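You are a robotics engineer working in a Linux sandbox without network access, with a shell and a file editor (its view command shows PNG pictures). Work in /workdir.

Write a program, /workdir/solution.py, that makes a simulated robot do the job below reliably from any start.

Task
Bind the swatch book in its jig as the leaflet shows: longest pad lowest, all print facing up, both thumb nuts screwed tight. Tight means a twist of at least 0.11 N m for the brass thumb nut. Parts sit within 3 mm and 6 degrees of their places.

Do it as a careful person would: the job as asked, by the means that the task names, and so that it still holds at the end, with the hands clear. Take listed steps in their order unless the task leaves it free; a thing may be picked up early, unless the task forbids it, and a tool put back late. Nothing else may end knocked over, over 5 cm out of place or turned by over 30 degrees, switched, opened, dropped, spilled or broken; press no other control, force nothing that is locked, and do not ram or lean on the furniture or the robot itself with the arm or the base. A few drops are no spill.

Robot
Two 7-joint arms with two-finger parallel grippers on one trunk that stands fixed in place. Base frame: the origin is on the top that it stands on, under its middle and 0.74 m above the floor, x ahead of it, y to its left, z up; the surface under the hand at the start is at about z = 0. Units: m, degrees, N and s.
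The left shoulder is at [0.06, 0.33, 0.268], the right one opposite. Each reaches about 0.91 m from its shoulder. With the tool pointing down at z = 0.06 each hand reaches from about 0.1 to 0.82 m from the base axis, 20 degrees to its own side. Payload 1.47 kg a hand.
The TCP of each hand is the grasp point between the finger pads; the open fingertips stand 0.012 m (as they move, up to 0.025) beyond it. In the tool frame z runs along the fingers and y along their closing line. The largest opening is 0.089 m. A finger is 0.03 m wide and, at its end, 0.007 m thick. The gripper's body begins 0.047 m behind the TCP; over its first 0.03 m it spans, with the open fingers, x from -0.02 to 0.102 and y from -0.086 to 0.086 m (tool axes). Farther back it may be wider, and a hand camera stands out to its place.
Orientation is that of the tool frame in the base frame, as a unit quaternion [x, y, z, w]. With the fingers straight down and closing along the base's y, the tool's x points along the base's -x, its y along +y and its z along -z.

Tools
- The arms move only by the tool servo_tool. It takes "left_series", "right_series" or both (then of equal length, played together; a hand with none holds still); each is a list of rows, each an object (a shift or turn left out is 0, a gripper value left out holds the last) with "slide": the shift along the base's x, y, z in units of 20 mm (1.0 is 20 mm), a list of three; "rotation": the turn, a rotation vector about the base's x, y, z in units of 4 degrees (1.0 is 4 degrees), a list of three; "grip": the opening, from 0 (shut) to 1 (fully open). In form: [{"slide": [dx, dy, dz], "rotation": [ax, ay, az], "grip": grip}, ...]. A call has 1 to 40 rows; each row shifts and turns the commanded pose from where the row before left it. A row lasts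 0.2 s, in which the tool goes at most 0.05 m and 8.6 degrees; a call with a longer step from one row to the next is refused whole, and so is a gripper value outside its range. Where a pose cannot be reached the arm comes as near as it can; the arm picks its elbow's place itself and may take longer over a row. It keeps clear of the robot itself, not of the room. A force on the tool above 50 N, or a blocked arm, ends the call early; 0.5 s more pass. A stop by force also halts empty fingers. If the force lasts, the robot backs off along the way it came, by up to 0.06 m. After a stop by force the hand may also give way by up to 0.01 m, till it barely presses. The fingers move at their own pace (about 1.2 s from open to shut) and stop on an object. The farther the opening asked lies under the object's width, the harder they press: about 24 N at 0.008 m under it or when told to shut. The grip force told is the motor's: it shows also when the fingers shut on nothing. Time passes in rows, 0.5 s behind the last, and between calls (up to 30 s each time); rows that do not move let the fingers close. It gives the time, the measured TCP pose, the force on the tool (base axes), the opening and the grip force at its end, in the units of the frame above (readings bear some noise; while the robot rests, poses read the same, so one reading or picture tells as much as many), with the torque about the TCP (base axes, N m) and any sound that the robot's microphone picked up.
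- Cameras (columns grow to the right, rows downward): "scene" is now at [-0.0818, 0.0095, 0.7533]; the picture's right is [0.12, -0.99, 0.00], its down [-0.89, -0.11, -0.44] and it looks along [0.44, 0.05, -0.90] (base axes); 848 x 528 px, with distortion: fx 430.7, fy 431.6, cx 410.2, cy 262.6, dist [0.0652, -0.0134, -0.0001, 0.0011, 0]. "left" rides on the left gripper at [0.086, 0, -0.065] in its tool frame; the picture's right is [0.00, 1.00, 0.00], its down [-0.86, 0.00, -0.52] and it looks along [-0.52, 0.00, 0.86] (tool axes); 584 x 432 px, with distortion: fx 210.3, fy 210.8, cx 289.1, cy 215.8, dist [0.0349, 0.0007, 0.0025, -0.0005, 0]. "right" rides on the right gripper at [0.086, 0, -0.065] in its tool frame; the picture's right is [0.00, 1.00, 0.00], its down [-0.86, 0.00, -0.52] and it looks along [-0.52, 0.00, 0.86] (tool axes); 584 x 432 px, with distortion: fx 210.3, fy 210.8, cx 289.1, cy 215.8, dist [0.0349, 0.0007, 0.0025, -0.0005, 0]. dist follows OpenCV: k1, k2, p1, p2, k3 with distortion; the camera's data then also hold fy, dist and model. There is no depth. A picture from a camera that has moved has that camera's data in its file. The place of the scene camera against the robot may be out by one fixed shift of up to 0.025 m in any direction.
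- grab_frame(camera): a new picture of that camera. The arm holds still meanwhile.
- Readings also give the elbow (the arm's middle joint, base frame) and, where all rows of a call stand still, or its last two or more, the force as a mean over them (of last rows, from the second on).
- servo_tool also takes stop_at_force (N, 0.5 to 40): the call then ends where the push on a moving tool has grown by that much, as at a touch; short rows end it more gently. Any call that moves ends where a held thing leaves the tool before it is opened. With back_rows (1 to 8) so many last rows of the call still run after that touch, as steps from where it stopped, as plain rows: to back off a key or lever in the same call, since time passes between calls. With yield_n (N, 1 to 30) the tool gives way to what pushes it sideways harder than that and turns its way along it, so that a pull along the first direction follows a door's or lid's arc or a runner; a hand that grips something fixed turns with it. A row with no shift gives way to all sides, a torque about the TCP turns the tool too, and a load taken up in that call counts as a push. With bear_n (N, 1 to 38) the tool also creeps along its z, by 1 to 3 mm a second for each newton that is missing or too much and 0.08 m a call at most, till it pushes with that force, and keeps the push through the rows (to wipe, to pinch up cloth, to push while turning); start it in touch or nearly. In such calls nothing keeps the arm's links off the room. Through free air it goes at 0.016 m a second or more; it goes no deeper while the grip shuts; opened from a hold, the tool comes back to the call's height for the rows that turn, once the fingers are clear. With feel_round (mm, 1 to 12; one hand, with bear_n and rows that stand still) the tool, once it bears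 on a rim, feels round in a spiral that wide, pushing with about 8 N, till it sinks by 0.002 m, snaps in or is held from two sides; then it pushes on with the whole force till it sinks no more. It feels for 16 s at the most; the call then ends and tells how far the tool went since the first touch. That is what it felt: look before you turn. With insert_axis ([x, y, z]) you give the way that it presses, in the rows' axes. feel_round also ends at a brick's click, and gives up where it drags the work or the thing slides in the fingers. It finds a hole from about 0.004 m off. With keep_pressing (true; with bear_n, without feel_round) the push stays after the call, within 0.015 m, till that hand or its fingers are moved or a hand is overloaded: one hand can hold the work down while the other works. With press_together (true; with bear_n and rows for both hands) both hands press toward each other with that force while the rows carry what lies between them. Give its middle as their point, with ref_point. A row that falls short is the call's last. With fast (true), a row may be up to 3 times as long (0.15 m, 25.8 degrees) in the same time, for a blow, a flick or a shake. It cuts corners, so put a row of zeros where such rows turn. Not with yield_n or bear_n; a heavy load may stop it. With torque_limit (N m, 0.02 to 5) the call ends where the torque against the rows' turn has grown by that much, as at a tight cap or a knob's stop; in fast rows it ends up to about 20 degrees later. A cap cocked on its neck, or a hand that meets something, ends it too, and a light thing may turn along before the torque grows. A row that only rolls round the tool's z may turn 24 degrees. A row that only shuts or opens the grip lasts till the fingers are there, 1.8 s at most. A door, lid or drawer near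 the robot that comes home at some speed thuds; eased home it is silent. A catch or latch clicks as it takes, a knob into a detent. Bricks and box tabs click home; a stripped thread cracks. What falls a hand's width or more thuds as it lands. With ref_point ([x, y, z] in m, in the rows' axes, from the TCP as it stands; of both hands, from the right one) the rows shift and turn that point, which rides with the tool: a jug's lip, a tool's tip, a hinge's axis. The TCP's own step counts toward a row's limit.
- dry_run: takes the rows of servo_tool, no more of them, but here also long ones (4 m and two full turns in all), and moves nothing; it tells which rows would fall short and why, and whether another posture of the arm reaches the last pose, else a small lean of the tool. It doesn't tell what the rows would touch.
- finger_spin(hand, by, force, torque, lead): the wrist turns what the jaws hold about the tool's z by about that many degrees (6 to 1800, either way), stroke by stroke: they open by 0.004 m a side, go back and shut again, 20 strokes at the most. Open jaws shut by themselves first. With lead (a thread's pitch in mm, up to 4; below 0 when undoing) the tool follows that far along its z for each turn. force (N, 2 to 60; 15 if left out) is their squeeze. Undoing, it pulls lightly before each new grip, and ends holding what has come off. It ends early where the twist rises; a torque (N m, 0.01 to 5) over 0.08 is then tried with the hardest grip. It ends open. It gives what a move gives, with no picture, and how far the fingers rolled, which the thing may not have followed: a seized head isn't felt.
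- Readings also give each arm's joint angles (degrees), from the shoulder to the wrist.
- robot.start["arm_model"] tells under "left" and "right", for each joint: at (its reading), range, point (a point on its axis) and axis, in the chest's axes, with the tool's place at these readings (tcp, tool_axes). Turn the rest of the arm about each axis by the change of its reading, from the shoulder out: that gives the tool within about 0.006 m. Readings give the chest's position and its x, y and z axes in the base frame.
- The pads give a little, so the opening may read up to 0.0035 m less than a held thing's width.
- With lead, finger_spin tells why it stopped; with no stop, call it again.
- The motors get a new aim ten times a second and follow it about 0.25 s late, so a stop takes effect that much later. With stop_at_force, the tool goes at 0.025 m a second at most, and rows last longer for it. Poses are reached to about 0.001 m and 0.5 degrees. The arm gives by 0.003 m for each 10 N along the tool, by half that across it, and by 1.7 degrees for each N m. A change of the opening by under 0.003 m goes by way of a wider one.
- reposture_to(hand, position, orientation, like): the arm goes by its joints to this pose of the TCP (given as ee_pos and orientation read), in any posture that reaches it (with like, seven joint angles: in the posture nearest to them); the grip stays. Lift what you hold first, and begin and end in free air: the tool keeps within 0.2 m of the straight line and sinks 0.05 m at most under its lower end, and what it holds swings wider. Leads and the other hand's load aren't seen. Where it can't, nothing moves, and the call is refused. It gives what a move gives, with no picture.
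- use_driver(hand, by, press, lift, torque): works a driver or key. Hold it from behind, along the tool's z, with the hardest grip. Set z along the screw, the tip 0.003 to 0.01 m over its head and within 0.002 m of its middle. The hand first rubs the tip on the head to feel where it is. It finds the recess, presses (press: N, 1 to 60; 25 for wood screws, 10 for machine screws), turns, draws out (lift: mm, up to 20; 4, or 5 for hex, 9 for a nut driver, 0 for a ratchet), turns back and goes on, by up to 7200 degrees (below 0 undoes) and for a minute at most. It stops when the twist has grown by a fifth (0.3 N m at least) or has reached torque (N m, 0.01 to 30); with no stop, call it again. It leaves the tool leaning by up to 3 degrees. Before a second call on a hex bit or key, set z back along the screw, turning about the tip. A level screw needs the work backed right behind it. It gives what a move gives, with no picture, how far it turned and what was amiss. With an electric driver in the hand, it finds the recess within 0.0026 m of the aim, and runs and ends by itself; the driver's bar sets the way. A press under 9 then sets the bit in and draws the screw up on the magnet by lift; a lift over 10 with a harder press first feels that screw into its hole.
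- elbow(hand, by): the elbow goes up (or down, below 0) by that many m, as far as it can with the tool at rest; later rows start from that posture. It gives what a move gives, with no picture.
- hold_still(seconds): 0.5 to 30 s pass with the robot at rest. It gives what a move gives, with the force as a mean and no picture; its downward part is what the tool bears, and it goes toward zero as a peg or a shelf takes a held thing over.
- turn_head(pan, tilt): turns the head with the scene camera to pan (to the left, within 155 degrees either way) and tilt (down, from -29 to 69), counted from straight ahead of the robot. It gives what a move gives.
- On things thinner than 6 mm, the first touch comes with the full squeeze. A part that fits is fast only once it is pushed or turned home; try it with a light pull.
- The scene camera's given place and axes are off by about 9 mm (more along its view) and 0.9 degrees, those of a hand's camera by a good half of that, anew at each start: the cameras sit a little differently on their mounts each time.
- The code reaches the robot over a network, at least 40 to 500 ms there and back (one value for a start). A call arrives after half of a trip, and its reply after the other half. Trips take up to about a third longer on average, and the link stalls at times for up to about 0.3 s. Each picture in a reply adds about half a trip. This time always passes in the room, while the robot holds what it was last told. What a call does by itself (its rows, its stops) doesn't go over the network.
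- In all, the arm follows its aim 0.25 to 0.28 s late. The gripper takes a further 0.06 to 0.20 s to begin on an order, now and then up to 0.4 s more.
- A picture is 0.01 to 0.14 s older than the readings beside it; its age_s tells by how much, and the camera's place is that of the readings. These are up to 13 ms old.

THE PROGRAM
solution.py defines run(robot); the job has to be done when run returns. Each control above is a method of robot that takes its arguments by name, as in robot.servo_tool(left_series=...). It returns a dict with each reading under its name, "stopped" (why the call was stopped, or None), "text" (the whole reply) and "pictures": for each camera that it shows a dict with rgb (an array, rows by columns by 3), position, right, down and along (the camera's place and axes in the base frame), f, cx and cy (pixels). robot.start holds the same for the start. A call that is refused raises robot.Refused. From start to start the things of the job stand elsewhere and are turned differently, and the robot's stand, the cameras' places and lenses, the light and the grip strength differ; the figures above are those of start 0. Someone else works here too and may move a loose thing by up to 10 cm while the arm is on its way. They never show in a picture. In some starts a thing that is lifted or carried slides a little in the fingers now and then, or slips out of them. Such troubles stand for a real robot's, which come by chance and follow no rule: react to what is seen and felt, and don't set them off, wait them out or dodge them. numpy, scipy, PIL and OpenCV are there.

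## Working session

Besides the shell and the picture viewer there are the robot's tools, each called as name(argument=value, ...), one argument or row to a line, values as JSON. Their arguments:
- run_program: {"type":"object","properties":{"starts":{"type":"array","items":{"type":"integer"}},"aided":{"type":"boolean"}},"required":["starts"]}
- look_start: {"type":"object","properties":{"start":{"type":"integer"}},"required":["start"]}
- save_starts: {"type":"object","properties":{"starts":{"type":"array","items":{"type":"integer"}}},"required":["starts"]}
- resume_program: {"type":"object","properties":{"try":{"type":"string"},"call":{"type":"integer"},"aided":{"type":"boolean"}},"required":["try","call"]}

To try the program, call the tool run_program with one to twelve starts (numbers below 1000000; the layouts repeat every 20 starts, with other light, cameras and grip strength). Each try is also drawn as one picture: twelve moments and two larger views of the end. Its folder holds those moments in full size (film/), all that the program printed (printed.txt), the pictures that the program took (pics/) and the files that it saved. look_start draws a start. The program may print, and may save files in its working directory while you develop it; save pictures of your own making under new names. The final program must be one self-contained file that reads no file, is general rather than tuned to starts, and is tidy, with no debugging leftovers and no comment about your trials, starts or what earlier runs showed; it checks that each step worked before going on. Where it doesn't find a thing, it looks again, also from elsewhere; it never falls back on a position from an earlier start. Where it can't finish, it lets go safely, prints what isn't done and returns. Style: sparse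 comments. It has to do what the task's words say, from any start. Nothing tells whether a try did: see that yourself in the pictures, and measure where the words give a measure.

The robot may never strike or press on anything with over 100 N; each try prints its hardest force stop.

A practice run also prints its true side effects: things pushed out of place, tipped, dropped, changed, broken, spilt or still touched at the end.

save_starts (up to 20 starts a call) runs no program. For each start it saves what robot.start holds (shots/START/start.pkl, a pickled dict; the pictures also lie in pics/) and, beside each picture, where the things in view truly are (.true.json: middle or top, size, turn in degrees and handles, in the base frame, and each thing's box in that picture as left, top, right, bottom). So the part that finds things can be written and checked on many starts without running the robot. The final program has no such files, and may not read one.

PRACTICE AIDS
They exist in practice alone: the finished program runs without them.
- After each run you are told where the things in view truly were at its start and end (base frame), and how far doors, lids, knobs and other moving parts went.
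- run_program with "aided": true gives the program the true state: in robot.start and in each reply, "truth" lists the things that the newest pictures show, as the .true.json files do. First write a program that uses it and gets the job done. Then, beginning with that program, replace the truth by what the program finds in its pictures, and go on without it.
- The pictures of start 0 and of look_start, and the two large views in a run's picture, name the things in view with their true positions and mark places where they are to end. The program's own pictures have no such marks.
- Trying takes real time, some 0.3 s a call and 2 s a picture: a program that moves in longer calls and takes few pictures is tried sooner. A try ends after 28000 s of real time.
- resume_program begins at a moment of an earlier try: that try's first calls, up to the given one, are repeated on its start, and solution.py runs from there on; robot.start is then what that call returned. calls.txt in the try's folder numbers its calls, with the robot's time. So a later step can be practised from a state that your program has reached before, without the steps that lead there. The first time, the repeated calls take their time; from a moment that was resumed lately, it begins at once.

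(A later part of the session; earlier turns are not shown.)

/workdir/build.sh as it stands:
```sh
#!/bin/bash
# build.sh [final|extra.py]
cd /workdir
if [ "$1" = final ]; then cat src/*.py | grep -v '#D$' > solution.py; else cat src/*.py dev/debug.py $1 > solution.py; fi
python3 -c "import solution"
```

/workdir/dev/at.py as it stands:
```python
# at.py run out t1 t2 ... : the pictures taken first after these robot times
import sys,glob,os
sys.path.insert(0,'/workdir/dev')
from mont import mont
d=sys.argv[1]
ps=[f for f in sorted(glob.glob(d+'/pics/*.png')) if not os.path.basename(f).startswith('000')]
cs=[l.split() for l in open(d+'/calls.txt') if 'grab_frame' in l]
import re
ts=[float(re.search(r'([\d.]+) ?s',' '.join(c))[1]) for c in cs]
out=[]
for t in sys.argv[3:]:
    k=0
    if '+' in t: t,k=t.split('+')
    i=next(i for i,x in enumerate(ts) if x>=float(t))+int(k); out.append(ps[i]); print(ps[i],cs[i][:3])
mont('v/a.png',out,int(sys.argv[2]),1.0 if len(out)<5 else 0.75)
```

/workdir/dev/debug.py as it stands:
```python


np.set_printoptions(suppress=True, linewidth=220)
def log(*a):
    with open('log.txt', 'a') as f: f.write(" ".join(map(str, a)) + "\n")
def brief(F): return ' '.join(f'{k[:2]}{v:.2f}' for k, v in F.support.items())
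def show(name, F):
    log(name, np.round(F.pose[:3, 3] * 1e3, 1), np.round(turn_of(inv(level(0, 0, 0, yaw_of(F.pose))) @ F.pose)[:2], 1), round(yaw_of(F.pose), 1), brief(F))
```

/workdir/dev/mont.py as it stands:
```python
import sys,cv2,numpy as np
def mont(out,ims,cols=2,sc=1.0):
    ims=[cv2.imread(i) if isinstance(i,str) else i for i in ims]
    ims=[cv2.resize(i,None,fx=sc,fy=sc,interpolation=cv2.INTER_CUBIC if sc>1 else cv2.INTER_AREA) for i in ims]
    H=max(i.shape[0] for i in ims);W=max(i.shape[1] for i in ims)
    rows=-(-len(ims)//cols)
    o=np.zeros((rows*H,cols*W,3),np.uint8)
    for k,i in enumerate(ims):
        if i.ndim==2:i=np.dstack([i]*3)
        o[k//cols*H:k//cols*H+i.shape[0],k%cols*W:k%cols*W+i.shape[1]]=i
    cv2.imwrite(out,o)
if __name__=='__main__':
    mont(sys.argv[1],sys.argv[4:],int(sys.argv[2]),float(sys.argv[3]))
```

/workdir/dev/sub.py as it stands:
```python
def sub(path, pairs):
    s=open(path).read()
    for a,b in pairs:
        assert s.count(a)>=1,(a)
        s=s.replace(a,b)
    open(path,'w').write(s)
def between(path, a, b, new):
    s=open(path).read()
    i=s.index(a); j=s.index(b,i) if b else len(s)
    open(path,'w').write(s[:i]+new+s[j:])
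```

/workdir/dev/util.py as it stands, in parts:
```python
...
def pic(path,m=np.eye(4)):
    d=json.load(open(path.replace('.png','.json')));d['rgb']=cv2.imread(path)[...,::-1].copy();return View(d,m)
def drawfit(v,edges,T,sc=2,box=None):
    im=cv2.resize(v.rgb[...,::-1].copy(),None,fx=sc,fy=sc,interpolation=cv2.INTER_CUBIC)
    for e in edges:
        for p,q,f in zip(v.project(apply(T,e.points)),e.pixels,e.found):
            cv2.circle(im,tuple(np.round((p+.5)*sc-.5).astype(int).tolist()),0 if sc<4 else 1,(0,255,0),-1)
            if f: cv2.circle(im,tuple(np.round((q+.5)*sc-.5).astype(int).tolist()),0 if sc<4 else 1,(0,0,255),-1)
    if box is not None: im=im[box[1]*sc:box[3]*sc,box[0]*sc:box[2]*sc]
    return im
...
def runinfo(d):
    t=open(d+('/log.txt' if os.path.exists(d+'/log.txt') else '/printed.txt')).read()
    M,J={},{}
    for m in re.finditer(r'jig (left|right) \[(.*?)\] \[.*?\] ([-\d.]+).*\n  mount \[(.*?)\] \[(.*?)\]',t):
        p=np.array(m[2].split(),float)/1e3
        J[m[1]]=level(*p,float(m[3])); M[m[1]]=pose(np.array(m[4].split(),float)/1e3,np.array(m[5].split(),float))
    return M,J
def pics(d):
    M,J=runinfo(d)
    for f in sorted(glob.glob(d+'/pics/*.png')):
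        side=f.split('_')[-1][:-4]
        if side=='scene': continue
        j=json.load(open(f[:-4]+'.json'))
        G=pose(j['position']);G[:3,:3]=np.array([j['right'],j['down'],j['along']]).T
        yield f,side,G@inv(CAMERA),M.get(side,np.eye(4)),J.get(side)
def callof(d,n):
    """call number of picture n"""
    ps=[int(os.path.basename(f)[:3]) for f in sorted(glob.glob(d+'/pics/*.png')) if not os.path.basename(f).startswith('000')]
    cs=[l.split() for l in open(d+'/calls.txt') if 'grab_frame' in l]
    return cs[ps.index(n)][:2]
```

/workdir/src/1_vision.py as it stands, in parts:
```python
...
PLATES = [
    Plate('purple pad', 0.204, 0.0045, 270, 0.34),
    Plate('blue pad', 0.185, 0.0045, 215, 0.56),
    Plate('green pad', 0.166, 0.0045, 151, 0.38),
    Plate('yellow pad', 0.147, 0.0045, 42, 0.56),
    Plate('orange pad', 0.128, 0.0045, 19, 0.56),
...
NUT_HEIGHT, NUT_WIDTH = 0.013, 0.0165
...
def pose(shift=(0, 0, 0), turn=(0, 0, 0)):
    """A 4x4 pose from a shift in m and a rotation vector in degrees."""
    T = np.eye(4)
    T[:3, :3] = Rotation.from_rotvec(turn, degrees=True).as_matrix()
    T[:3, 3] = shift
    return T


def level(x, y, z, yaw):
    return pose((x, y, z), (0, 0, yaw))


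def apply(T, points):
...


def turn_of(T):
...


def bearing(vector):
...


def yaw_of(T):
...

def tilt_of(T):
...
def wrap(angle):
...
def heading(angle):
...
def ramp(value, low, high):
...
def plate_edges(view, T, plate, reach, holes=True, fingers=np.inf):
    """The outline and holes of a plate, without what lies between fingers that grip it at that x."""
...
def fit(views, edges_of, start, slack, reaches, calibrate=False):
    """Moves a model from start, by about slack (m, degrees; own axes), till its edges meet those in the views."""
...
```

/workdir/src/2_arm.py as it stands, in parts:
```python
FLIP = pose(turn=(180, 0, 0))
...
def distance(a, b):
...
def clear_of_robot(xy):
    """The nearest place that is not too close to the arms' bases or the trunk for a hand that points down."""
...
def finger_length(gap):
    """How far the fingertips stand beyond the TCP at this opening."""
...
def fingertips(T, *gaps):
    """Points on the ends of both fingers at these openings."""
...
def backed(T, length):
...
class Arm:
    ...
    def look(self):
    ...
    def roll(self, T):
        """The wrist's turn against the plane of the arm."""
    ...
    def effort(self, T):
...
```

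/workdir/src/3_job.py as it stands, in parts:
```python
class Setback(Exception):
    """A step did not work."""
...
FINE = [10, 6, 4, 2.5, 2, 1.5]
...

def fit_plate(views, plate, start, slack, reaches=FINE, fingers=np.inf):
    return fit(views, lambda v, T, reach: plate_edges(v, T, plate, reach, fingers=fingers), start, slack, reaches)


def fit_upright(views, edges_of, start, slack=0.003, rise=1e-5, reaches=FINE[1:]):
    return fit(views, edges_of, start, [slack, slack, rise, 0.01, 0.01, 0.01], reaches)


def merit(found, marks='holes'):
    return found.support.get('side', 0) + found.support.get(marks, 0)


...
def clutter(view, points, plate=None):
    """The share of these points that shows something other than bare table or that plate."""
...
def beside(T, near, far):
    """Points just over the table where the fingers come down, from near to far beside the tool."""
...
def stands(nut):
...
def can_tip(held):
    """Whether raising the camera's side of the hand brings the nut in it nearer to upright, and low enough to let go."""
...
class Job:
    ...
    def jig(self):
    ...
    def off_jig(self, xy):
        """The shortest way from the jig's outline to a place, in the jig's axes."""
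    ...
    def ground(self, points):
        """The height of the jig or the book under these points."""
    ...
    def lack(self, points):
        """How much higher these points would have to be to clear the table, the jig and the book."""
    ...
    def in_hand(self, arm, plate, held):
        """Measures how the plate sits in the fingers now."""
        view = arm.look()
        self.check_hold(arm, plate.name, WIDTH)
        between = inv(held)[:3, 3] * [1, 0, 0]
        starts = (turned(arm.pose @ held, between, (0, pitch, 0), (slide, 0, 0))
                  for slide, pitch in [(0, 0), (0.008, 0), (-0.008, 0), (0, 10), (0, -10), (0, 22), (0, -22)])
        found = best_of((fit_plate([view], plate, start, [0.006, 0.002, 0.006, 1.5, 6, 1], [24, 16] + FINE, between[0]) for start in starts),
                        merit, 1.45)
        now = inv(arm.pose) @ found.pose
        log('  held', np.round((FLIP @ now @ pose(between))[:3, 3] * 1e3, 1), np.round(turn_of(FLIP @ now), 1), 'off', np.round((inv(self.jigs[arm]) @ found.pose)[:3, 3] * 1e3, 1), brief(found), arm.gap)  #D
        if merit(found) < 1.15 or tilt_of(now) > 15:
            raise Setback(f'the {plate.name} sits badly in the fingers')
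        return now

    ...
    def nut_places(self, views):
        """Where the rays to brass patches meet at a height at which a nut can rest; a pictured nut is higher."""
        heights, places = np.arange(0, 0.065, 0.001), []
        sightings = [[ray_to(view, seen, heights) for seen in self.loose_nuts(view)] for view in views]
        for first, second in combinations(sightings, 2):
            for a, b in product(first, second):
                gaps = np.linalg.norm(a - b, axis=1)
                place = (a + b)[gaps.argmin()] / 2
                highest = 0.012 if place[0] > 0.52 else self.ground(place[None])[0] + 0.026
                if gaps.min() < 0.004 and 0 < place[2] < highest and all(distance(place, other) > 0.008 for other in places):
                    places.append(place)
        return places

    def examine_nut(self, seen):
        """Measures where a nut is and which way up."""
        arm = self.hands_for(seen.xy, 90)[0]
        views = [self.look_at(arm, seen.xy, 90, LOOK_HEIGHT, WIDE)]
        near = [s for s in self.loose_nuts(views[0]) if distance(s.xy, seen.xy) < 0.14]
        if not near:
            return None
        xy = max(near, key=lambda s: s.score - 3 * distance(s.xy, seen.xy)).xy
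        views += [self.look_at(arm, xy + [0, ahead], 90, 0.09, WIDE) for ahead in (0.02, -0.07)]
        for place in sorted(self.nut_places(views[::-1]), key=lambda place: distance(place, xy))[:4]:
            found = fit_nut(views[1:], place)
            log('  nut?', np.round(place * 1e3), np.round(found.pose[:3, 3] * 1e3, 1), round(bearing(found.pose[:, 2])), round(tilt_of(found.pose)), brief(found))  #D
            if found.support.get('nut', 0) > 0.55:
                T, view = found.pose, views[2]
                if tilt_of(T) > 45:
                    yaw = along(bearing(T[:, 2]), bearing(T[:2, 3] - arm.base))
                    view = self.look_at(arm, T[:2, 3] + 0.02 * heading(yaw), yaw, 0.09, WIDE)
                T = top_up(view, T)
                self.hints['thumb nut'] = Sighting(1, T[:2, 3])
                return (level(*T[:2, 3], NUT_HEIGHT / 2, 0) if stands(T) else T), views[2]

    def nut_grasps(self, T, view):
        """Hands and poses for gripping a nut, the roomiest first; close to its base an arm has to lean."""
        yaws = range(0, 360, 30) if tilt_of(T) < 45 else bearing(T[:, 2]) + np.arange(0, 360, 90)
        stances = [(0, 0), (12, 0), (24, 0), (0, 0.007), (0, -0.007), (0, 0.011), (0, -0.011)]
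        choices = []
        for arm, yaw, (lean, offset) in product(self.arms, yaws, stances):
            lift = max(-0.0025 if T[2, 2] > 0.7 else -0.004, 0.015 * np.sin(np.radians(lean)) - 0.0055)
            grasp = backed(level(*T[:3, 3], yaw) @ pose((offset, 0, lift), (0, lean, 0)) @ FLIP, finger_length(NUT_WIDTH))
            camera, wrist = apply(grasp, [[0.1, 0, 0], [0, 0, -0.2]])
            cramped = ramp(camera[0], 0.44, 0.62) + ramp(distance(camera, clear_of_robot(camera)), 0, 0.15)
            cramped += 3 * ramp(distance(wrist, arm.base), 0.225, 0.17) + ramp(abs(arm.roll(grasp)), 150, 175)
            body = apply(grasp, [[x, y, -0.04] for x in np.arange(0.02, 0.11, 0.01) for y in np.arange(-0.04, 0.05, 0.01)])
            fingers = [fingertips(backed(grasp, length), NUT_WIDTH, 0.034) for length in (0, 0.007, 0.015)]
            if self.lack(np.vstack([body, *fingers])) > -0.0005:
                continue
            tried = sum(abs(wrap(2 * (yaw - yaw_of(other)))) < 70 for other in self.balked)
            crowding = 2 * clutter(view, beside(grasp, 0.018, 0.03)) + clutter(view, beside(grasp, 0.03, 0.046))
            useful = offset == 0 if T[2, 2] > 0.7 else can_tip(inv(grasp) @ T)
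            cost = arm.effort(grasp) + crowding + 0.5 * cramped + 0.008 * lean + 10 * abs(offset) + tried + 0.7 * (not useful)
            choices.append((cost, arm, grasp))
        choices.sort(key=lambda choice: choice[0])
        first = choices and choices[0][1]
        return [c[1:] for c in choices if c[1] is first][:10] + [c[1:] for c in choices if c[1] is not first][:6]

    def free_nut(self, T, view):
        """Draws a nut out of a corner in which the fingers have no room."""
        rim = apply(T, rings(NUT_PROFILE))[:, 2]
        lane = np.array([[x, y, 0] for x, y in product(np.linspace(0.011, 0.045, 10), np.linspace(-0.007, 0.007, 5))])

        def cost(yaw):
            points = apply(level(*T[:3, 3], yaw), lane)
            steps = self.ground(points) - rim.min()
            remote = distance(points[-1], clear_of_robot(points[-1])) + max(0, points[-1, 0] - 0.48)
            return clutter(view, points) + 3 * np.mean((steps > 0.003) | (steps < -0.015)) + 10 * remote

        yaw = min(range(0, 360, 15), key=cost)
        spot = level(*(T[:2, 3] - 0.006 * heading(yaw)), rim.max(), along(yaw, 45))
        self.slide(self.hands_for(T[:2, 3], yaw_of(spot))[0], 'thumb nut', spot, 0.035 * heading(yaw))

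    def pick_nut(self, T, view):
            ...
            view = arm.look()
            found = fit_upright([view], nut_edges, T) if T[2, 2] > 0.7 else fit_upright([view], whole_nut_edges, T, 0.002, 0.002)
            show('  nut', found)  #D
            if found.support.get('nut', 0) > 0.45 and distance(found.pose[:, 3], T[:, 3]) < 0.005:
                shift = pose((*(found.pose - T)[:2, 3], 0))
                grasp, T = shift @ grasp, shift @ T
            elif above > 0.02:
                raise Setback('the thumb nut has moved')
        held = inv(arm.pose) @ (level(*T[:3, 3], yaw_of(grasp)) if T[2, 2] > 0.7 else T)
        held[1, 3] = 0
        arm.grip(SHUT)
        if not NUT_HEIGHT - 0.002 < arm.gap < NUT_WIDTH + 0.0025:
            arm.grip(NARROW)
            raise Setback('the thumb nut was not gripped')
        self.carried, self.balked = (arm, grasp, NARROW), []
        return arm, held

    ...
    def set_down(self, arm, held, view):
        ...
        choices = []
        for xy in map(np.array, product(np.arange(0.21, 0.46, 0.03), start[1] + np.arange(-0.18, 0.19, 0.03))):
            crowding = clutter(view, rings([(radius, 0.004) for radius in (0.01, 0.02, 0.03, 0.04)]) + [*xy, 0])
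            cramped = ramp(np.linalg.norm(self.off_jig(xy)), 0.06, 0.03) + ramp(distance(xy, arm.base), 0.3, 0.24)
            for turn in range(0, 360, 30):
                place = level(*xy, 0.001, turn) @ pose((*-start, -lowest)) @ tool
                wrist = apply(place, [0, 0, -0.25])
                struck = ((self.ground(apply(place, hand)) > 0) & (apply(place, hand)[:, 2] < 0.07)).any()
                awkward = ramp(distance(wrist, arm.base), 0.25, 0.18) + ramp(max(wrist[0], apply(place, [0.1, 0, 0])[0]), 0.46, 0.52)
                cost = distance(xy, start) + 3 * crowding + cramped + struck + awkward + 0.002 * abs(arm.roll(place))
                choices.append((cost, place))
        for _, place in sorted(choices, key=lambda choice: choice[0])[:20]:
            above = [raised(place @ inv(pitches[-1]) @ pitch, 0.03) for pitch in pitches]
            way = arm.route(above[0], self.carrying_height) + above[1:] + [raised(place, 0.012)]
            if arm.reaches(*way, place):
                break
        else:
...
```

```bash
cd /workdir; grep -B22 "sits badly" runs/028_start13/log.txt | cut -c1-150; echo; grep -A5 "nut grasp right 30 24" runs/028_start13/log.txt | cut -c1-120; echo; grep -A4 "nut grasp right 178" runs/028_start14/log.txt | cut -c1-100 | head -12; grep -A8 "nut grasp left -174" runs/028_start14/log.txt | cut -c1-200 | tail -4
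```

```text
  down to 30.1 7.6 [ 0.3 -0.8  1.8]
  down to 23.6 1.1 [ 1.1 -0.7  1. ]
  lowered [ 0.7  0.2 27.9] he0.94 ho0.78 si0.97
  release at 0.9 [ 1.1 -0.7  1. ]
  posts [ 0.21 -0.22] po0.93
  seat [-1.2  0.8  0.6] [-0.6  0.4 -0.7] he1.00 ho0.38 si0.97
front cover lap 0 0.82 [ 0.434 -0.16 ] 109
  hover1 [ 423.4 -134.5   14. ] [0.7 0.1] 108.8 he1.00 ho0.97 si0.88 ta1.00
  low [ 423.1 -134.7   14.9] [-0.2 -0.1] 109.0 he1.00 ho0.82 si0.97 ta1.00
  grip [ 1.   1.  -1.1] 0.0578 [0.3 0.3 0.4]
  held [  0.2   0.1 -16.3] [ 0.1  0.  -0.1] off [-0.7 -0.4 70.4] he1.00 ho0.85 si1.00 ta1.00 0.0578
  held [ -1.8   0.1 -17. ] [ 0.2 -0.7 -0.1] off [-2.2 -0.1 49.5] he1.00 ho0.23 si0.97 ta1.00 0.0578
    right 310.6 [ 0.3106 -0.0668  0.0675] [-0.7  0.   1.1] ['stopped in row 4 (right hand): the force on the tool changed by as much as was asked; the
  down to 36.5 9.5 [-0.7  0.   1.1]
    right 314.0 [ 0.3105 -0.0666  0.0674] [-0.2 -2.   4. ] ['stopped in row 13 (right hand): the force on the tool changed by as much as was asked; th
  down to 36.4 9.4 [-0.2 -2.   4. ]
    right 315.2 [ 0.3104 -0.0666  0.0674] [-1.8 -1.2  5.2] ['stopped in row 3 (right hand): the force on the tool changed by as much as was asked; the
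  down to 36.4 9.4 [-1.8 -1.2  5.2]
    right 316.2 [ 0.3103 -0.0668  0.0674] [ 0.1 -0.3  1.4] ['stopped in row 2 (right hand): the force on the tool changed by as much as was asked; the
  lowered [-0.1 -0.4 39.3] he1.00 ho0.23 si1.00 ta0.94
  held [  1.9   0.1 -16.4] [ 0.2 -0.  -0. ] off [ 2.2 -0.1 71. ] he1.00 ho0.85 si0.94 ta1.00 0.0578
  held [ -1.7   0.1 -17. ] [ 0.2 -0.8 -0.1] off [-2.  -0.5 49.4] he1.00 ho0.17 si0.97 ta1.00 0.0578
SETBACK the front cover sits badly in the fingers

  nut grasp right 30 24 0.0 [-0.5  0.1 -0.9]
  nut [310.4 -50.3  48.4] [ 5.9 -3. ] -0.2 nu0.57
  nut [311.1 -49.9  48.2] [ 5.9 -3. ] -0.2 nu0.60
  nut [310.8 -49.3  48.2] [ 5.9 -3. ] -0.2 nu0.51
  set down [ 0.42  -0.07   0.031] 90 24 0.22
    right 1252.8 [ 0.3519 -0.0539  0.1019] [0.3 0.2 0.4] ['stopped in row 8 (right hand): the held thing left the tool; 

  nut grasp right 178 0 0.0 [ 1.  0. -0.]
  nut [ 377.9 -162.4    8.1] [ 0.8 88.1] 179.0 nu0.76
  nut [ 377.9 -162.3    7.8] [ 0.8 88.1] 179.0 nu0.86
    right 589.4 [ 0.378  -0.1622  0.0326] [0.7 1.  0. ] ['stopped in row 4 (right hand): the force o
SETBACK the hand met something at the thumb nut
--
  nut grasp right 178 0 0.0 [ 1. -0. -0.]
  nut [ 377.9 -162.3    8.3] [ 0.7 88.5] 179.2 nu0.74
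  nut [ 377.9 -162.4    8.3] [ 0.7 88.5] 179.2 nu0.78
    right 614.4 [ 0.3782 -0.1623  0.0328] [-0.6  0.9  0.8] ['stopped in row 4 (right hand): the forc
SETBACK the hand met something at the thumb nut
    dry left [ 0.418 -0.425  0.027] -83 left hand would fall short: row 3, 4, 5, 6, 7 (row 3: the arm is stretched; short by 0.017 m and 9.0 degrees; another posture of the arm rea
    dry left [ 0.208 -0.365  0.027] -83 left hand would fall short: row 7, 8, 9, 10, 11, 12 (row 7: the arm would meet the other arm; short by 0.048 m and 7.0 degrees; another post
    dry left [ 0.448 -0.305  0.027] -83 left hand would fall short: row 4, 5 (row 4: the arm is stretched; short by 0.004 m and 2.0 degrees; another posture of the arm reaches the 
    dry left [ 0.374 -0.413  0.027] 7 left hand would fall short: row 5, 6, 7, 8, 9, 10, 11, 12, 13, 14 (row 5: the arm is stretched; short by 0.02 m and 22.0 degrees; no clear p
```

```bash
cd /workdir; cat > dev/t5.py <<'E'
import sys; sys.path.insert(0,'/workdir/dev')
from util import *
d='runs/028_start13'
M,J=runinfo(d)
P=[(f,tool,m) for f,side,tool,m,j in pics(d) if side=='right']
times={int(l.split()[0]):float(l.split()[1]) for l in open(d+'/calls.txt')}
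sel=[(f,tool,m) for f,tool,m in P if not f.endswith('000_right.png') and 300<float(callof(d,int(os.path.basename(f)[:3]))[1])<326]
plate=PLATES[-1]; ims=[]
for f,tool,m in sel:
    print(f,np.round(tool[:3,3],4))
    if not 0.075<tool[2,3]<0.11 or distance(tool[:,3],(0.31,-0.067))>0.01: continue
    v=pic(f,m)
    held=FLIP@pose((0.029+0.0002,0.0001,-0.0163))
    for R in ([24,16]+FINE,FINE[1:],FINE[2:]):
        F=fit_plate([v],plate,tool@held,[0.006,0.002,0.006,1.5,6,1],R,-0.029)
        print('   ',R,np.round((FLIP@inv(tool)@F.pose)[:3,3]*1e3,1),np.round(turn_of(FLIP@inv(tool)@F.pose),1),brief(F))
        if R[0]!=6: ims.append(drawfit(v,plate_edges(v,F.pose,plate,2,fingers=-0.029),F.pose,2,(160,90,420,330)))
cv2.imwrite('v/a.png',np.vstack([np.hstack(ims[:2]),np.hstack(ims[2:4])]))
E
python3 dev/t5.py
```

```text
runs/028_start13/pics/244_right.png [ 0.31 -0.07  0.1 ]
    [24, 16, 10, 6, 4, 2.5, 2, 1.5] [ 28.2   0.1 -16.3] [ 0.1  0.  -0.1] he1.00 ho0.85 si1.00 ta1.00
    [6, 4, 2.5, 2, 1.5] [ 28.2   0.1 -16.3] [ 0.1  0.  -0.1] he1.00 ho0.80 si1.00 ta1.00
    [4, 2.5, 2, 1.5] [ 28.2   0.1 -16.3] [ 0.1  0.  -0.1] he1.00 ho0.82 si1.00 ta1.00
runs/028_start13/pics/248_right.png [ 0.31 -0.07  0.08]
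    [24, 16, 10, 6, 4, 2.5, 2, 1.5] [ 26.3  -0.  -16.7] [ 0.2 -0.7 -0.1] he1.00 ho0.17 si0.97 ta1.00
    [6, 4, 2.5, 2, 1.5] [ 26.3   0.  -16.6] [ 0.2 -0.7 -0.1] he1.00 ho0.17 si0.97 ta1.00
    [4, 2.5, 2, 1.5] [ 28.2   0.1 -16.3] [ 0.2 -0.1 -0. ] he0.83 ho0.97 si1.00 ta1.00
runs/028_start13/pics/255_right.png [ 0.31 -0.07  0.07]
runs/028_start13/pics/257_right.png [ 0.31 -0.07  0.1 ]
    [24, 16, 10, 6, 4, 2.5, 2, 1.5] [ 28.1   0.1 -16.4] [ 0.2 -0.  -0. ] he1.00 ho0.88 si1.00 ta1.00
    [6, 4, 2.5, 2, 1.5] [ 28.1   0.1 -16.4] [ 0.1 -0.  -0. ] he1.00 ho0.85 si1.00 ta1.00
    [4, 2.5, 2, 1.5] [ 28.1   0.1 -16.3] [ 0.2 -0.  -0. ] he1.00 ho0.85 si1.00 ta1.00
runs/028_start13/pics/260_right.png [ 0.31 -0.07  0.08]
    [24, 16, 10, 6, 4, 2.5, 2, 1.5] [ 26.3   0.  -16.6] [ 0.2 -0.8 -0.1] he1.00 ho0.17 si0.97 ta1.00
    [6, 4, 2.5, 2, 1.5] [ 28.2   0.1 -16.3] [ 0.2 -0.1 -0. ] he0.72 ho0.93 si1.00 ta1.00
    [4, 2.5, 2, 1.5] [ 28.2   0.1 -16.3] [ 0.2 -0.1 -0. ] he0.72 ho0.93 si1.00 ta1.00
```

View /workdir/v/a.png

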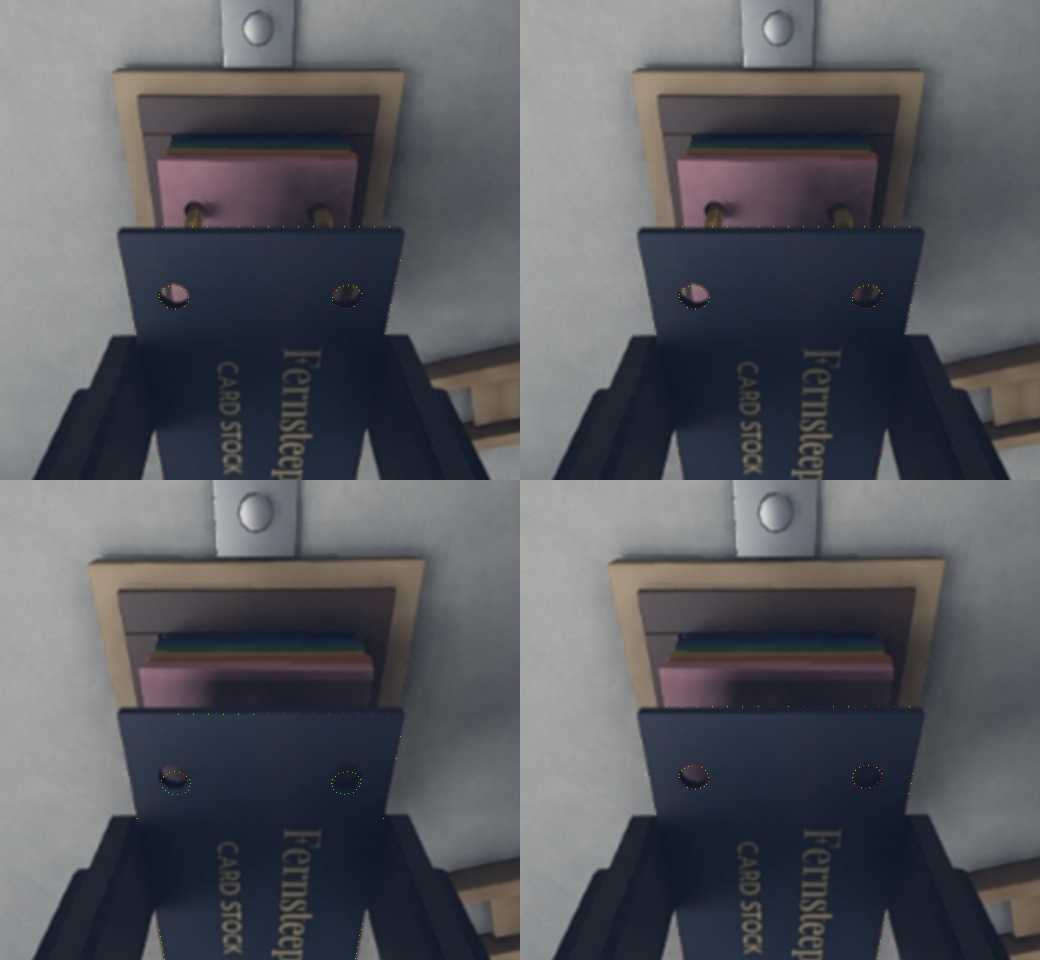

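```bash
cd /workdir; python3 - <<'E'
import sys; sys.path.insert(0,'dev')
from sub import *
between('src/3_job.py',"def fit_plate(views","def fit_upright(",'''def fit_plate(views, plate, start, slack, reaches=FINE, fingers=np.inf):
    """The head's upper edge can be taken for its lower one, so a fit that misses the holes is tried again, further ahead."""
    edges_of = lambda view, T, reach: plate_edges(view, T, plate, reach, fingers=fingers)
    fits = [fit(views, edges_of, start, slack, reaches)]
    if fits[0].support.get('side', 0) > 0.6 > fits[0].support.get('holes', 1):
        ahead = [fits[0].pose @ pose((share * plate.thickness, 0, 0)) for share in (0.45, 0.8)]
        fits += [fit(views, edges_of, T, slack, FINE[3:]) for T in [start] + ahead]
    return max(fits, key=lambda found: merit(found) + 0.5 * found.support.get('head', 0))


''')
between('src/3_job.py',"    def nut_grasps(self, T, view):","    def free_nut(",'''    def nut_grasps(self, T, view):
        """Hands and poses for gripping a nut, the roomiest first; close to its base an arm has to lean."""
        on_table = self.off_jig(T[:, 3]).any()
        yaws = range(0, 360, 30) if tilt_of(T) < 45 else bearing(T[:, 2]) + np.arange(0, 360, 90)
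        stances = [(0, offset) for offset in (0, 0.007, -0.007, 0.011, -0.011)] + [(12, 0), (24, 0)] * bool(on_table)
        choices = []
        for arm, yaw, (lean, offset) in product(self.arms, yaws, stances):
            lift = max(-0.0025 if T[2, 2] > 0.7 else -0.004, 0.015 * np.sin(np.radians(lean)) - 0.0055)
            tips = level(*T[:3, 3], yaw) @ pose((offset, 0, lift), (0, lean, 0))
            grasp = backed(tips @ FLIP, finger_length(NUT_WIDTH))
            body = apply(grasp, [[x, y, -0.04] for x in np.arange(0.02, 0.11, 0.01) for y in np.arange(-0.04, 0.05, 0.01)])
            fingers = fingertips(grasp, NUT_WIDTH, 0.034)
            if self.lack(np.vstack([body, fingers])) > -0.0005:
                continue
            crowding = 0.1 * sum(self.lack(fingers + [*(0.004 * heading(angle)), 0]) > 0 for angle in range(0, 360, 60))
            crowding += on_table * (2 * clutter(view, beside(tips, 0.018, 0.03)) + clutter(view, beside(tips, 0.03, 0.046)))
            camera, wrist = apply(grasp, [[0.1, 0, 0], [0, 0, -0.2]])
            cramped = 0.5 * (ramp(camera[0], 0.44, 0.62) + ramp(distance(camera, clear_of_robot(camera)), 0, 0.15))
            cramped += 1.5 * ramp(distance(wrist, arm.base), 0.225, 0.17) + ramp(distance(wrist, arm.base), 0.56, 0.7)
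            cramped += 0.5 * ramp(abs(arm.roll(grasp)), 150, 175)
            tried = sum(abs(wrap(2 * (yaw - yaw_of(other)))) < 70 for other in self.balked)
            useful = offset == 0 and (stands(T) or not on_table) if T[2, 2] > 0.7 else can_tip(inv(grasp) @ T)
            choices.append((arm.effort(grasp) + crowding + cramped + 0.008 * lean + 10 * abs(offset) + tried
                            + 0.7 * (on_table and not useful), arm, grasp))
        choices.sort(key=lambda choice: choice[0])
        first = choices and choices[0][1]
        return [c[1:] for c in choices if c[1] is first][:10] + [c[1:] for c in choices if c[1] is not first][:6]

''')
sub('src/3_job.py',[
("useful = offset == 0 and (stands(T) or not on_table) if","useful = offset == 0 if"),
("""            view = arm.look()
            found = fit_upright([view], nut_edges, T) if T[2, 2] > 0.7 else fit_upright([view], whole_nut_edges, T, 0.002, 0.002)
            show('  nut', found)  #D
            if found.support.get('nut', 0) > 0.45 and distance(found.pose[:, 3], T[:, 3]) < 0.005:
                shift = pose((*(found.pose - T)[:2, 3], 0))
                grasp, T = shift @ grasp, shift @ T
            elif above > 0.02:
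                raise Setback('the thumb nut has moved')
""","""            if stands(T):
                found = fit_upright([arm.look()], nut_edges, T)
                show('  nut', found)  #D
                if found.support.get('nut', 0) > 0.45 and distance(found.pose[:, 3], T[:, 3]) < 0.005:
                    grasp, T = pose((*(found.pose - T)[:2, 3], 0)) @ grasp, found.pose
                elif above > 0.02:
                    raise Setback('the thumb nut has moved')
"""),
("(level(*T[:3, 3], yaw_of(grasp)) if T[2, 2] > 0.7 else T)","(level(*T[:3, 3], yaw_of(grasp)) if stands(T) else T)"),
("""                highest = 0.012 if place[0] > 0.52 else self.ground(place[None])[0] + 0.026
                if gaps.min() < 0.004 and 0 < place[2] < highest and all(distance(place, other) > 0.008 for other in places):
""","""                resting = 0.001 < -self.lack(place[None]) < (0.012 if place[0] > 0.52 else 0.026)
                if gaps.min() < 0.004 and resting and all(distance(place, other) > 0.008 for other in places):
"""),
("""            if found.support.get('nut', 0) > 0.55:
                T, view = found.pose, views[2]
""","""            T, view = found.pose, views[2]
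            on_print = T[2, 3] > self.jig[2, 3] + self.stack + 0.003
            if found.support.get('nut', 0) > (0.42 if on_print else 0.55) and self.lack(T[None, :3, 3]) < 0:
"""),
("awkward = ramp(distance(wrist, arm.base), 0.25, 0.18) + ramp(max(wrist[0], apply(place, [0.1, 0, 0])[0]), 0.46, 0.52)",
 "awkward = ramp(abs(distance(wrist, arm.base) - 0.38), 0.13, 0.2) + ramp(max(wrist[0], apply(place, [0.1, 0, 0])[0]), 0.46, 0.52)"),
])
E
./build.sh dev/nutchaos.py; python3 dev/t5.py | grep -A1 png | cut -c1-150
```

```text
runs/028_start13/pics/244_right.png [ 0.31 -0.07  0.1 ]
    [24, 16, 10, 6, 4, 2.5, 2, 1.5] [ 28.2   0.1 -16.3] [ 0.1  0.  -0.1] he1.00 ho0.85 si1.00 ta1.00
--
runs/028_start13/pics/248_right.png [ 0.31 -0.07  0.08]
    [24, 16, 10, 6, 4, 2.5, 2, 1.5] [ 28.2   0.1 -16.3] [ 0.2 -0.1 -0. ] he0.83 ho0.97 si1.00 ta1.00
--
runs/028_start13/pics/255_right.png [ 0.31 -0.07  0.07]
runs/028_start13/pics/257_right.png [ 0.31 -0.07  0.1 ]
    [24, 16, 10, 6, 4, 2.5, 2, 1.5] [ 28.1   0.1 -16.4] [ 0.2 -0.  -0. ] he1.00 ho0.88 si1.00 ta1.00
--
runs/028_start13/pics/260_right.png [ 0.31 -0.07  0.08]
    [24, 16, 10, 6, 4, 2.5, 2, 1.5] [ 28.1   0.  -16.3] [ 0.3 -0.1 -0. ] he0.78 ho0.95 si1.00 ta1.00
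```

run_program(
  starts=[13,3,7],
  aided=true,
)

```text
start 13: the program ran to its end; ended at 878 s after 489 calls; force stops 0; side effects: none; picture: runs/029_start13/film.png
truly, at the start (base frame, m): purple card pad middle [0.245, -0.466, 0.014], turned -83.0 degrees; blue card pad middle [0.414, 0.188, 0.014], turned -82.0 degrees; green card pad middle [0.236, 0.163, 0.014], turned -82.0 degrees; yellow card pad middle [0.335, -0.455, 0.014], turned -83.0 degrees; orange card pad middle [0.325, 0.176, 0.014], turned -82.0 degrees; pink card pad middle [0.156, -0.478, 0.014], turned -83.0 degrees; front cover middle [0.433, -0.161, 0.014], turned -71.0 degrees; brass thumb nut middle [0.355, -0.299, 0.007], turned -139.0 degrees; brass thumb nut middle [0.5, -0.033, 0.007], turned 61.0 degrees; card rest middle [0.325, 0.176, 0.006], turned -82.0 degrees; back cover middle [0.31, -0.13, 0.028], turned -90.0 degrees; cover rest middle [0.433, -0.161, 0.006], turned -71.0 degrees; leaflet middle [0.664, -0.048, 0.133], turned -92.0 degrees; card rest middle [0.245, -0.466, 0.006], turned -83.0 degrees
truly, at the end (base frame, m): purple card pad middle [0.31, -0.126, 0.013], turned -90.0 degrees; blue card pad middle [0.31, -0.117, 0.018], turned -90.0 degrees; green card pad middle [0.311, -0.108, 0.022], turned -90.0 degrees; yellow card pad middle [0.311, -0.098, 0.027], turned -89.0 degrees; orange card pad middle [0.311, -0.088, 0.031], turned -90.0 degrees; pink card pad middle [0.31, -0.078, 0.036], turned -90.0 degrees; front cover middle [0.364, -0.109, 0.018], turned -90.0 degrees; brass thumb nut middle [0.355, -0.299, 0.007], turned -139.0 degrees; brass thumb nut middle [0.5, -0.033, 0.007], turned 61.0 degrees; card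 rest middle [0.245, -0.466, 0.006], turned -83.0 degrees
Setback: the orange pad slipped out of the fingers
Setback: the front cover slipped out of the fingers
Setback: the front cover was not found
Stopped: the front cover was not found. Not done: placing the front cover, tightening 2 of the 2 thumb nuts.

start 3: the program ran to its end; ended at 1555 s after 715 calls; force stops 0; side effects: none; picture: runs/029_start3/film.png
truly, at the start (base frame, m): purple card pad middle [0.245, -0.181, 0.014], turned -89.0 degrees; blue card pad middle [0.376, 0.302, 0.014], turned -93.0 degrees; green card pad middle [0.196, 0.31, 0.014], turned -93.0 degrees; yellow card pad middle [0.335, -0.18, 0.014], turned -89.0 degrees; orange card pad middle [0.286, 0.306, 0.014], turned -93.0 degrees; pink card pad middle [0.155, -0.181, 0.014], turned -89.0 degrees; front cover middle [0.467, -0.009, 0.014], turned -64.0 degrees; brass thumb nut middle [0.438, 0.091, 0.007], turned -78.0 degrees; brass thumb nut middle [0.502, 0.128, 0.007], turned -31.0 degrees; cover rest middle [0.467, -0.009, 0.006], turned -64.0 degrees; leaflet middle [0.668, 0.147, 0.133], turned -90.0 degrees; cover board carton middle [0.7, 0.51, 0.045], turned -88.0 degrees; card rest middle [0.286, 0.306, 0.006], turned -93.0 degrees; back cover middle [0.31, 0.07, 0.028], turned -90.0 degrees; card rest middle [0.245, -0.181, 0.006], turned -89.0 degrees
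truly, at the end (base frame, m): purple card pad middle [0.31, 0.074, 0.013], turned -90.0 degrees; blue card pad middle [0.31, 0.083, 0.018], turned -90.0 degrees; green card pad middle [0.31, 0.093, 0.022], turned -90.0 degrees; yellow card pad middle [0.31, 0.102, 0.027], turned -90.0 degrees; orange card pad middle [0.31, 0.112, 0.031], turned -90.0 degrees; pink card pad middle [0.31, 0.121, 0.036], turned -90.0 degrees; front cover middle [0.31, 0.131, 0.039], turned -90.0 degrees; brass thumb nut middle [0.329, 0.159, 0.047], turned -104.0 degrees; brass thumb nut middle [0.291, 0.159, 0.047], turned 2.0 degrees
Setback: the purple pad slipped out of the fingers
Setback: the thumb nut slipped out of the fingers
Setback: the thumb nut slipped out of the fingers
Setback: the thumb nut slipped out of the fingers
Setback: the thumb nut slipped out of the fingers
The swatch book is bound and both thumb nuts are tight.

start 7: the program ran to its end; ended at 1897 s after 954 calls; force stops 1, the hardest at 50 N; side effects: none; picture: runs/029_start7/film.png
truly, at the start (base frame, m): purple card pad middle [0.273, -0.29, 0.014], turned -107.0 degrees; blue card pad middle [0.402, 0.21, 0.014], turned -113.0 degrees; green card pad middle [0.237, 0.281, 0.014], turned -113.0 degrees; yellow card pad middle [0.36, -0.315, 0.014], turned -107.0 degrees; orange card pad middle [0.32, 0.246, 0.014], turned -113.0 degrees; pink card pad middle [0.187, -0.264, 0.014], turned -107.0 degrees; front cover middle [0.423, -0.081, 0.014], turned -78.0 degrees; brass thumb nut middle [0.484, 0.38, 0.007], turned 174.0 degrees; brass thumb nut middle [0.224, 0.052, 0.007], turned 54.0 degrees; card rest middle [0.32, 0.246, 0.006], turned -113.0 degrees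; cover rest middle [0.423, -0.081, 0.006], turned -78.0 degrees; leaflet middle [0.608, -0.034, 0.133], turned -90.0 degrees; back cover middle [0.31, -0.03, 0.028], turned -90.0 degrees; cover board carton middle [0.7, 0.41, 0.045], turned -88.0 degrees; card rest middle [0.273, -0.29, 0.006], turned -107.0 degrees
truly, at the end (base frame, m): purple card pad middle [0.311, -0.027, 0.013], turned -90.0 degrees; blue card pad middle [0.311, -0.018, 0.018], turned -90.0 degrees; green card pad middle [0.311, -0.009, 0.022], turned -90.0 degrees; yellow card pad middle [0.311, 0.001, 0.027], turned -90.0 degrees; orange card pad middle [0.311, 0.011, 0.031], turned -90.0 degrees; pink card pad middle [0.311, 0.02, 0.036], turned -90.0 degrees; front cover middle [0.311, 0.029, 0.039], turned -90.0 degrees; brass thumb nut middle [0.33, 0.059, 0.047], turned 174.0 degrees; brass thumb nut middle [0.292, 0.059, 0.047], turned -115.0 degrees
Setback: the purple pad slipped out of the fingers
Setback: the green pad slipped out of the fingers
Setback: the green pad was not gripped
Setback: the green pad was not gripped
Setback: the green pad was not gripped
Setback: the green pad was not gripped
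Setback: the green pad was not gripped
Setback: the green pad was not gripped
Setback: the green pad was not gripped
Setback: the thumb nut slipped out of the fingers
The swatch book is bound and both thumb nuts are tight.
```

```bash
cd /workdir; sed -n '/SETBACK the front cover slipped/,$p' runs/029_start13/log.txt | head -24 | cut -c1-150; grep -B2 "SETBACK the front cover slipped" runs/029_start13/log.txt | cut -c1-150; echo; sed -n '/SETBACK the green pad slipped/,/^yellow/p' runs/029_start7/log.txt | grep -v "lap 0\|hover1" | cut -c1-130 | head -70
```

```text
SETBACK the front cover slipped out of the fingers
front cover lap 0 1 [ 0.352 -0.1  ] 96
  hover1 [364.5 -81.8  19.1] [35.5 -0.4] 90.3 he0.50 ho0.82 si0.88 ta1.00
  hover2 [364.5 -81.5  19.3] [35.3 -0.3] 90.7 he0.58 ho0.88 si0.91 ta1.00
  slide front cover [ 0.365 -0.111  0.019] [0.046 0.039]
    right 343.6 [ 0.3651 -0.1094  0.0459] [ 0.7 -0.3  0.5] ['stopped in row 10 (right hand): the force on the tool changed by as much as was asked; th
    SHORT right [ 0.411 -0.071  0.045] [ 0.0003 -0.0009 -0.0207] [37.6, 15.7, -1.2, 135.9, 0.6, 28.3, -55.0]
  dragged 0 [-0.6 -1.8  3.3]
front cover lap 0 1 [ 0.411 -0.072] 91
front cover lap 0 0.68 [ 0.434 -0.16 ] 108
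  hover1 [ 615.4 -179.9   25.8] [ 8.8 -2.8] -95.8 he0.11 ho0.33 si1.00 ta1.00
  hover2 [ 608.  -114.4   33.7] [-5.1  0.9] 86.4 he0.89 ho0.43 si0.83 ta0.28
  hover1 [ 605.8 -116.9   23.7] [18.7  2.4] 86.5 he0.33 ho0.35 si0.95 ta0.17
  hover2 [ 606.2 -117.2   23.2] [18.5  1.2] 87.2 he0.42 ho0.28 si0.74 ta0.11
  hover1 [ 604.2 -114.9   20.2] [28.8 -0.8] 88.3 he0.28 ho0.50 si0.95 ta0.22
  hover2 [ 608.4 -116.1   25.2] [10.6  1.7] 86.6 he0.36 ho0.20 si0.74 ta0.17
  hover1 [ 588.4 -147.2   23.6] [-0.5 -3.2] 141.8 he0.06 ho0.25 si0.48 ta0.11
  hover2 [ 628.3 -186.5   12.6] [13.2  0.4] -91.6 he0.11 ho0.09 si0.47 ta0.25
front cover lap 0 0.6 [ 0.309 -0.176] 90
  hover1 [364.8 -80.7  18.7] [35.3 -0. ] 90.4 he1.00 ho0.82 si0.97 ta1.00
front cover lap 0 0.39 [ 0.637 -0.141] 88
  hover1 [ 612.7 -122.4   11.9] [15.8  3.2] 86.0 he0.28 ho0.42 si0.93 ta0.17
  hover2 [ 607.8 -119.4   20.6] [18.3  2.1] 86.4 he0.31 ho0.25 si0.75 ta0.22
  hover1 [ 610.9 -119.7   15.3] [15.7  3.1] 86.0 he0.44 ho0.35 si0.95 ta0.06
  grip [0.6 0.2 0.6] 0.0578 [-0.6  0.   0.9]
    right 332.3 [ 0.3517 -0.0991  0.1005] [-0.2 -0.1 -0.8] ['stopped in row 10 (right hand): the held thing left the tool; the commanded pose is now t
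SETBACK the front cover slipped out of the fingers

SETBACK the green pad slipped out of the fingers
  hover2 [259.4 109.3  17.1] [-28.3   0.1] 86.4 he0.94 ho0.62 si0.95
  slide green pad [0.255 0.042 0.017] [-0.056  0.021]
    left 204.4 [0.2552 0.0424 0.04  ] [-0.6 -0.4  0.6] ['stopped in row 13 (left hand): the force on the tool changed by as much a
    SHORT left [0.199 0.063 0.039] [ 0.001  -0.0011 -0.0102] [45.7, -5.2, 17.8, 162.7, 3.7, 22.6, 146.5]
  dragged 0 [ 2.4 -0.2  6.1]
    SHORT left [0.2   0.062 0.086] [-0.002   0.001  -0.0057] [47.3, -17.5, 17.0, 161.4, 8.3, 35.9, 143.4]
  hover2 [254.6 109.5  14.8] [-21.9   0.6] 88.6 he0.58 ho0.99 si0.94
  low [254.6 110.   14.5] [-20.8  -0.2] 88.9 he1.00 ho0.97 si0.98
  grip [-2.9  1.4 -4.6] 0.0462 [-4.1  3.  14.6]
SETBACK the green pad was not gripped
  hover2 [252.  -29.8  15.8] [25.5  0.1] -90.7 he0.25 ho0.70 si1.00
  slide green pad [0.253 0.037 0.016] [-0.056  0.021]
    left 248.9 [0.2538 0.0379 0.0392] [1.5 1.1 0.6] ['stopped in row 13 (left hand): the force on the tool changed by as much as w
    SHORT left [0.197 0.058 0.038] [ 0.0011 -0.0024 -0.0146] [63.1, -3.2, 0.0, 162.6, -0.6, 20.1, -27.0]
  dragged 0 [ 2.8 -1.2  4.9]
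    SHORT left [0.198 0.057 0.082] [-0.0005  0.0012 -0.0068] [62.8, -15.3, 0.3, 161.6, 0.0, 33.2, -27.5]
  hover2 [253.8 108.7  15.3] [-21.9   0.2] 89.3 he0.56 ho1.00 si0.90
  low [253.9 108.8  14.4] [-20.6  -0.1] 89.5 he1.00 ho1.00 si0.98
    left 272.4 [0.2471 0.0306 0.037 ] [-0.1 -1.2  1.7] ['stopped in row 1 (left hand): the force on the tool passed its limit at 5
  grip [ 0.8  1.6 -5.9] 0.0355 [-0.1 -1.2  1.7]
SETBACK the green pad was not gripped
  hover2 [251.5 107.2  13. ] [-17.3   0.2] 89.7 he0.86 ho0.75 si0.96
  slide green pad [0.251 0.04  0.013] [-0.06  0.  ]
    left 291.2 [0.2538 0.0399 0.0363] [-1.4 -0.1 -0.1] ['stopped in row 14 (left hand): the force on the tool changed by as much a
    SHORT left [0.194 0.04  0.035] [ 0.0011 -0.0008 -0.0069] [44.7, -2.1, 20.9, 159.5, 1.2, 22.3, 154.4]
  dragged 0 [ 1.6 -0.2  4.2]
  slide green pad [0.218 0.034 0.005] [-0.023  0.009]
    left 307.0 [0.2181 0.0314 0.0281] [-0.8  0.  -0.1] ['stopped in row 13 (left hand): the force on the tool changed by as much a
  dragged 0 [ 1.3 -0.7  3.5]
  hover2 [202.9 108.4   7.6] [-6.9  0.6] 83.8 he0.89 ho0.76 si0.98
  low [203.  108.    4.7] [-4.  -0.5] 83.9 he1.00 ho0.85 si0.98
  grip [-1.6 -0.2 -2. ] 0.0461 [-2.7  0.   8.4]
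SETBACK the green pad was not gripped
  low [209.5 106.3   4.7] [-1.2  0.4] 84.0 he1.00 ho0.95 si0.98
    left 335.7 [0.2049 0.0509 0.0303] [ 1.3 -0.5  2.8] ['stopped in row 4 (left hand): the force on the tool changed by as much as
  grip [-0.6  1.3 -9.1] 0.0728 [ 1.3 -0.5  2.8]
SETBACK the green pad was not gripped
  hover2 [209.  106.5   7.7] [-8.6  0.7] 84.0 he0.92 ho0.69 si0.97
  low [209.1 106.4   4.6] [-1.7  0. ] 83.9 he0.56 ho0.88 si1.00
    left 352.4 [0.2062 0.0747 0.0306] [ 0.1 -0.2  0.9] ['stopped in row 5 (left hand): the force on the tool changed by as much as
  grip [-0.8  0.5 -9.5] 0.073 [ 0.1 -0.2  0.9]
SETBACK the green pad was not gripped
  hover2 [209.1 106.6   8.1] [-9.3  0.5] 83.9 he0.97 ho0.71 si0.96
  slide green pad [0.202 0.04  0.009] [-0.013 -0.022]
  hover2 [209.5 105.6   6.1] [-5.   0.5] 84.2 he0.86 ho0.84 si0.95
  low [209.4 105.9   4.3] [-3.5  0.2] 84.2 he0.72 ho0.95 si0.95
  grip [ 1.7  1.5 -4.1] 0.0445 [0.3 0.4 4.4]
SETBACK the green pad was not gripped
  hover2 [216.8 106.8   6.2] [-5.4  0.5] 84.4 he0.92 ho0.82 si0.89
  low [217.2 106.8   4.7] [-1.2  0.1] 84.4 he0.83 ho0.95 si0.98
    left 418.8 [0.2109 0.052  0.0292] [ 1.7 -0.2  2. ] ['stopped in row 5 (left hand): the force on the tool changed by as much as
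  grip [-0.2 -0.9 -8.3] 0.0731 [ 1.7 -0.2  2. ]
SETBACK the green pad was not gripped
  hover2 [216.8 107.3   8.5] [-8.9  0.5] 84.4 he0.89 ho0.75 si0.96
  low [217.  106.7   4.7] [-0.5 -0. ] 84.4 he1.00 ho1.00 si1.00
  grip [ 0.5 -0.5 -0.2] 0.058 [0.5 0.3 1.3]
  held [ -0.3   0.2 -16. ] [-0.   0.2  0. ] off [-0.6 -0.5 71.5] he0.94 ho1.00 si0.98 0.058
  held [  0.    0.2 -15.8] [0.1 0.2 0.1] off [ 0.7 -1.  52.2] he1.00 ho1.00 si0.96 0.058
  down to 9.5 0.5 [-0.1 -0.5  0.4]
  lowered [ 0.5  0.3 14.2] he0.94 ho0.65 si1.00
  release at 0.5 [-0.1 -0.5  0.4]
  posts [0.17 0.59] po1.00
  seat [-0.  -0.2 -0.2] [ 0.2  0.4 -0.1] he1.00 ho0.82 si1.00
```

```bash
cd /workdir; grep -n "50 N\|above\|force on the tool [^c]" runs/029_start7/log.txt | cut -c1-220; grep -h "stopped" runs/029_start7/log.txt | sed -E "s/.*\['//; s/row [0-9]+//" | cut -c1-70 | sort | uniq -c
```

```text
80:    left 272.4 [0.2471 0.0306 0.037 ] [-0.1 -1.2  1.7] ['stopped in row 1 (left hand): the force on the tool passed its limit at 50 N (the readings are from after the ']
     11 stopped in  (left hand): the force on the tool changed by as much as w
      1 stopped in  (left hand): the force on the tool passed its limit at 50 
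      2 stopped in  (left hand): the held thing left the tool; the commanded p
      9 stopped in  (right hand): the force on the tool changed by as much as 
      1 stopped in  (right hand): the held thing left the tool; the commanded 
      2 stopped: the twist at the wrist rose to the torque asked for']
```

```bash
cd /workdir; python3 dev/at.py runs/029_start13 2 333 333+1 333+2 333+3 >/dev/null; cp v/a.png v/b.png; python3 dev/at.py runs/029_start7 3 190 222 265 275 325 345
```

```text
runs/029_start7/pics/129_left.png ['121', '192.5', 's']
runs/029_start7/pics/148_left.png ['146', '234.5', 's']
runs/029_start7/pics/176_left.png ['161', '266.4', 's']
runs/029_start7/pics/178_left.png ['172', '281.6', 's']
runs/029_start7/pics/216_left.png ['204', '330.1', 's']
runs/029_start7/pics/240_left.png ['220', '348.5', 's']
```

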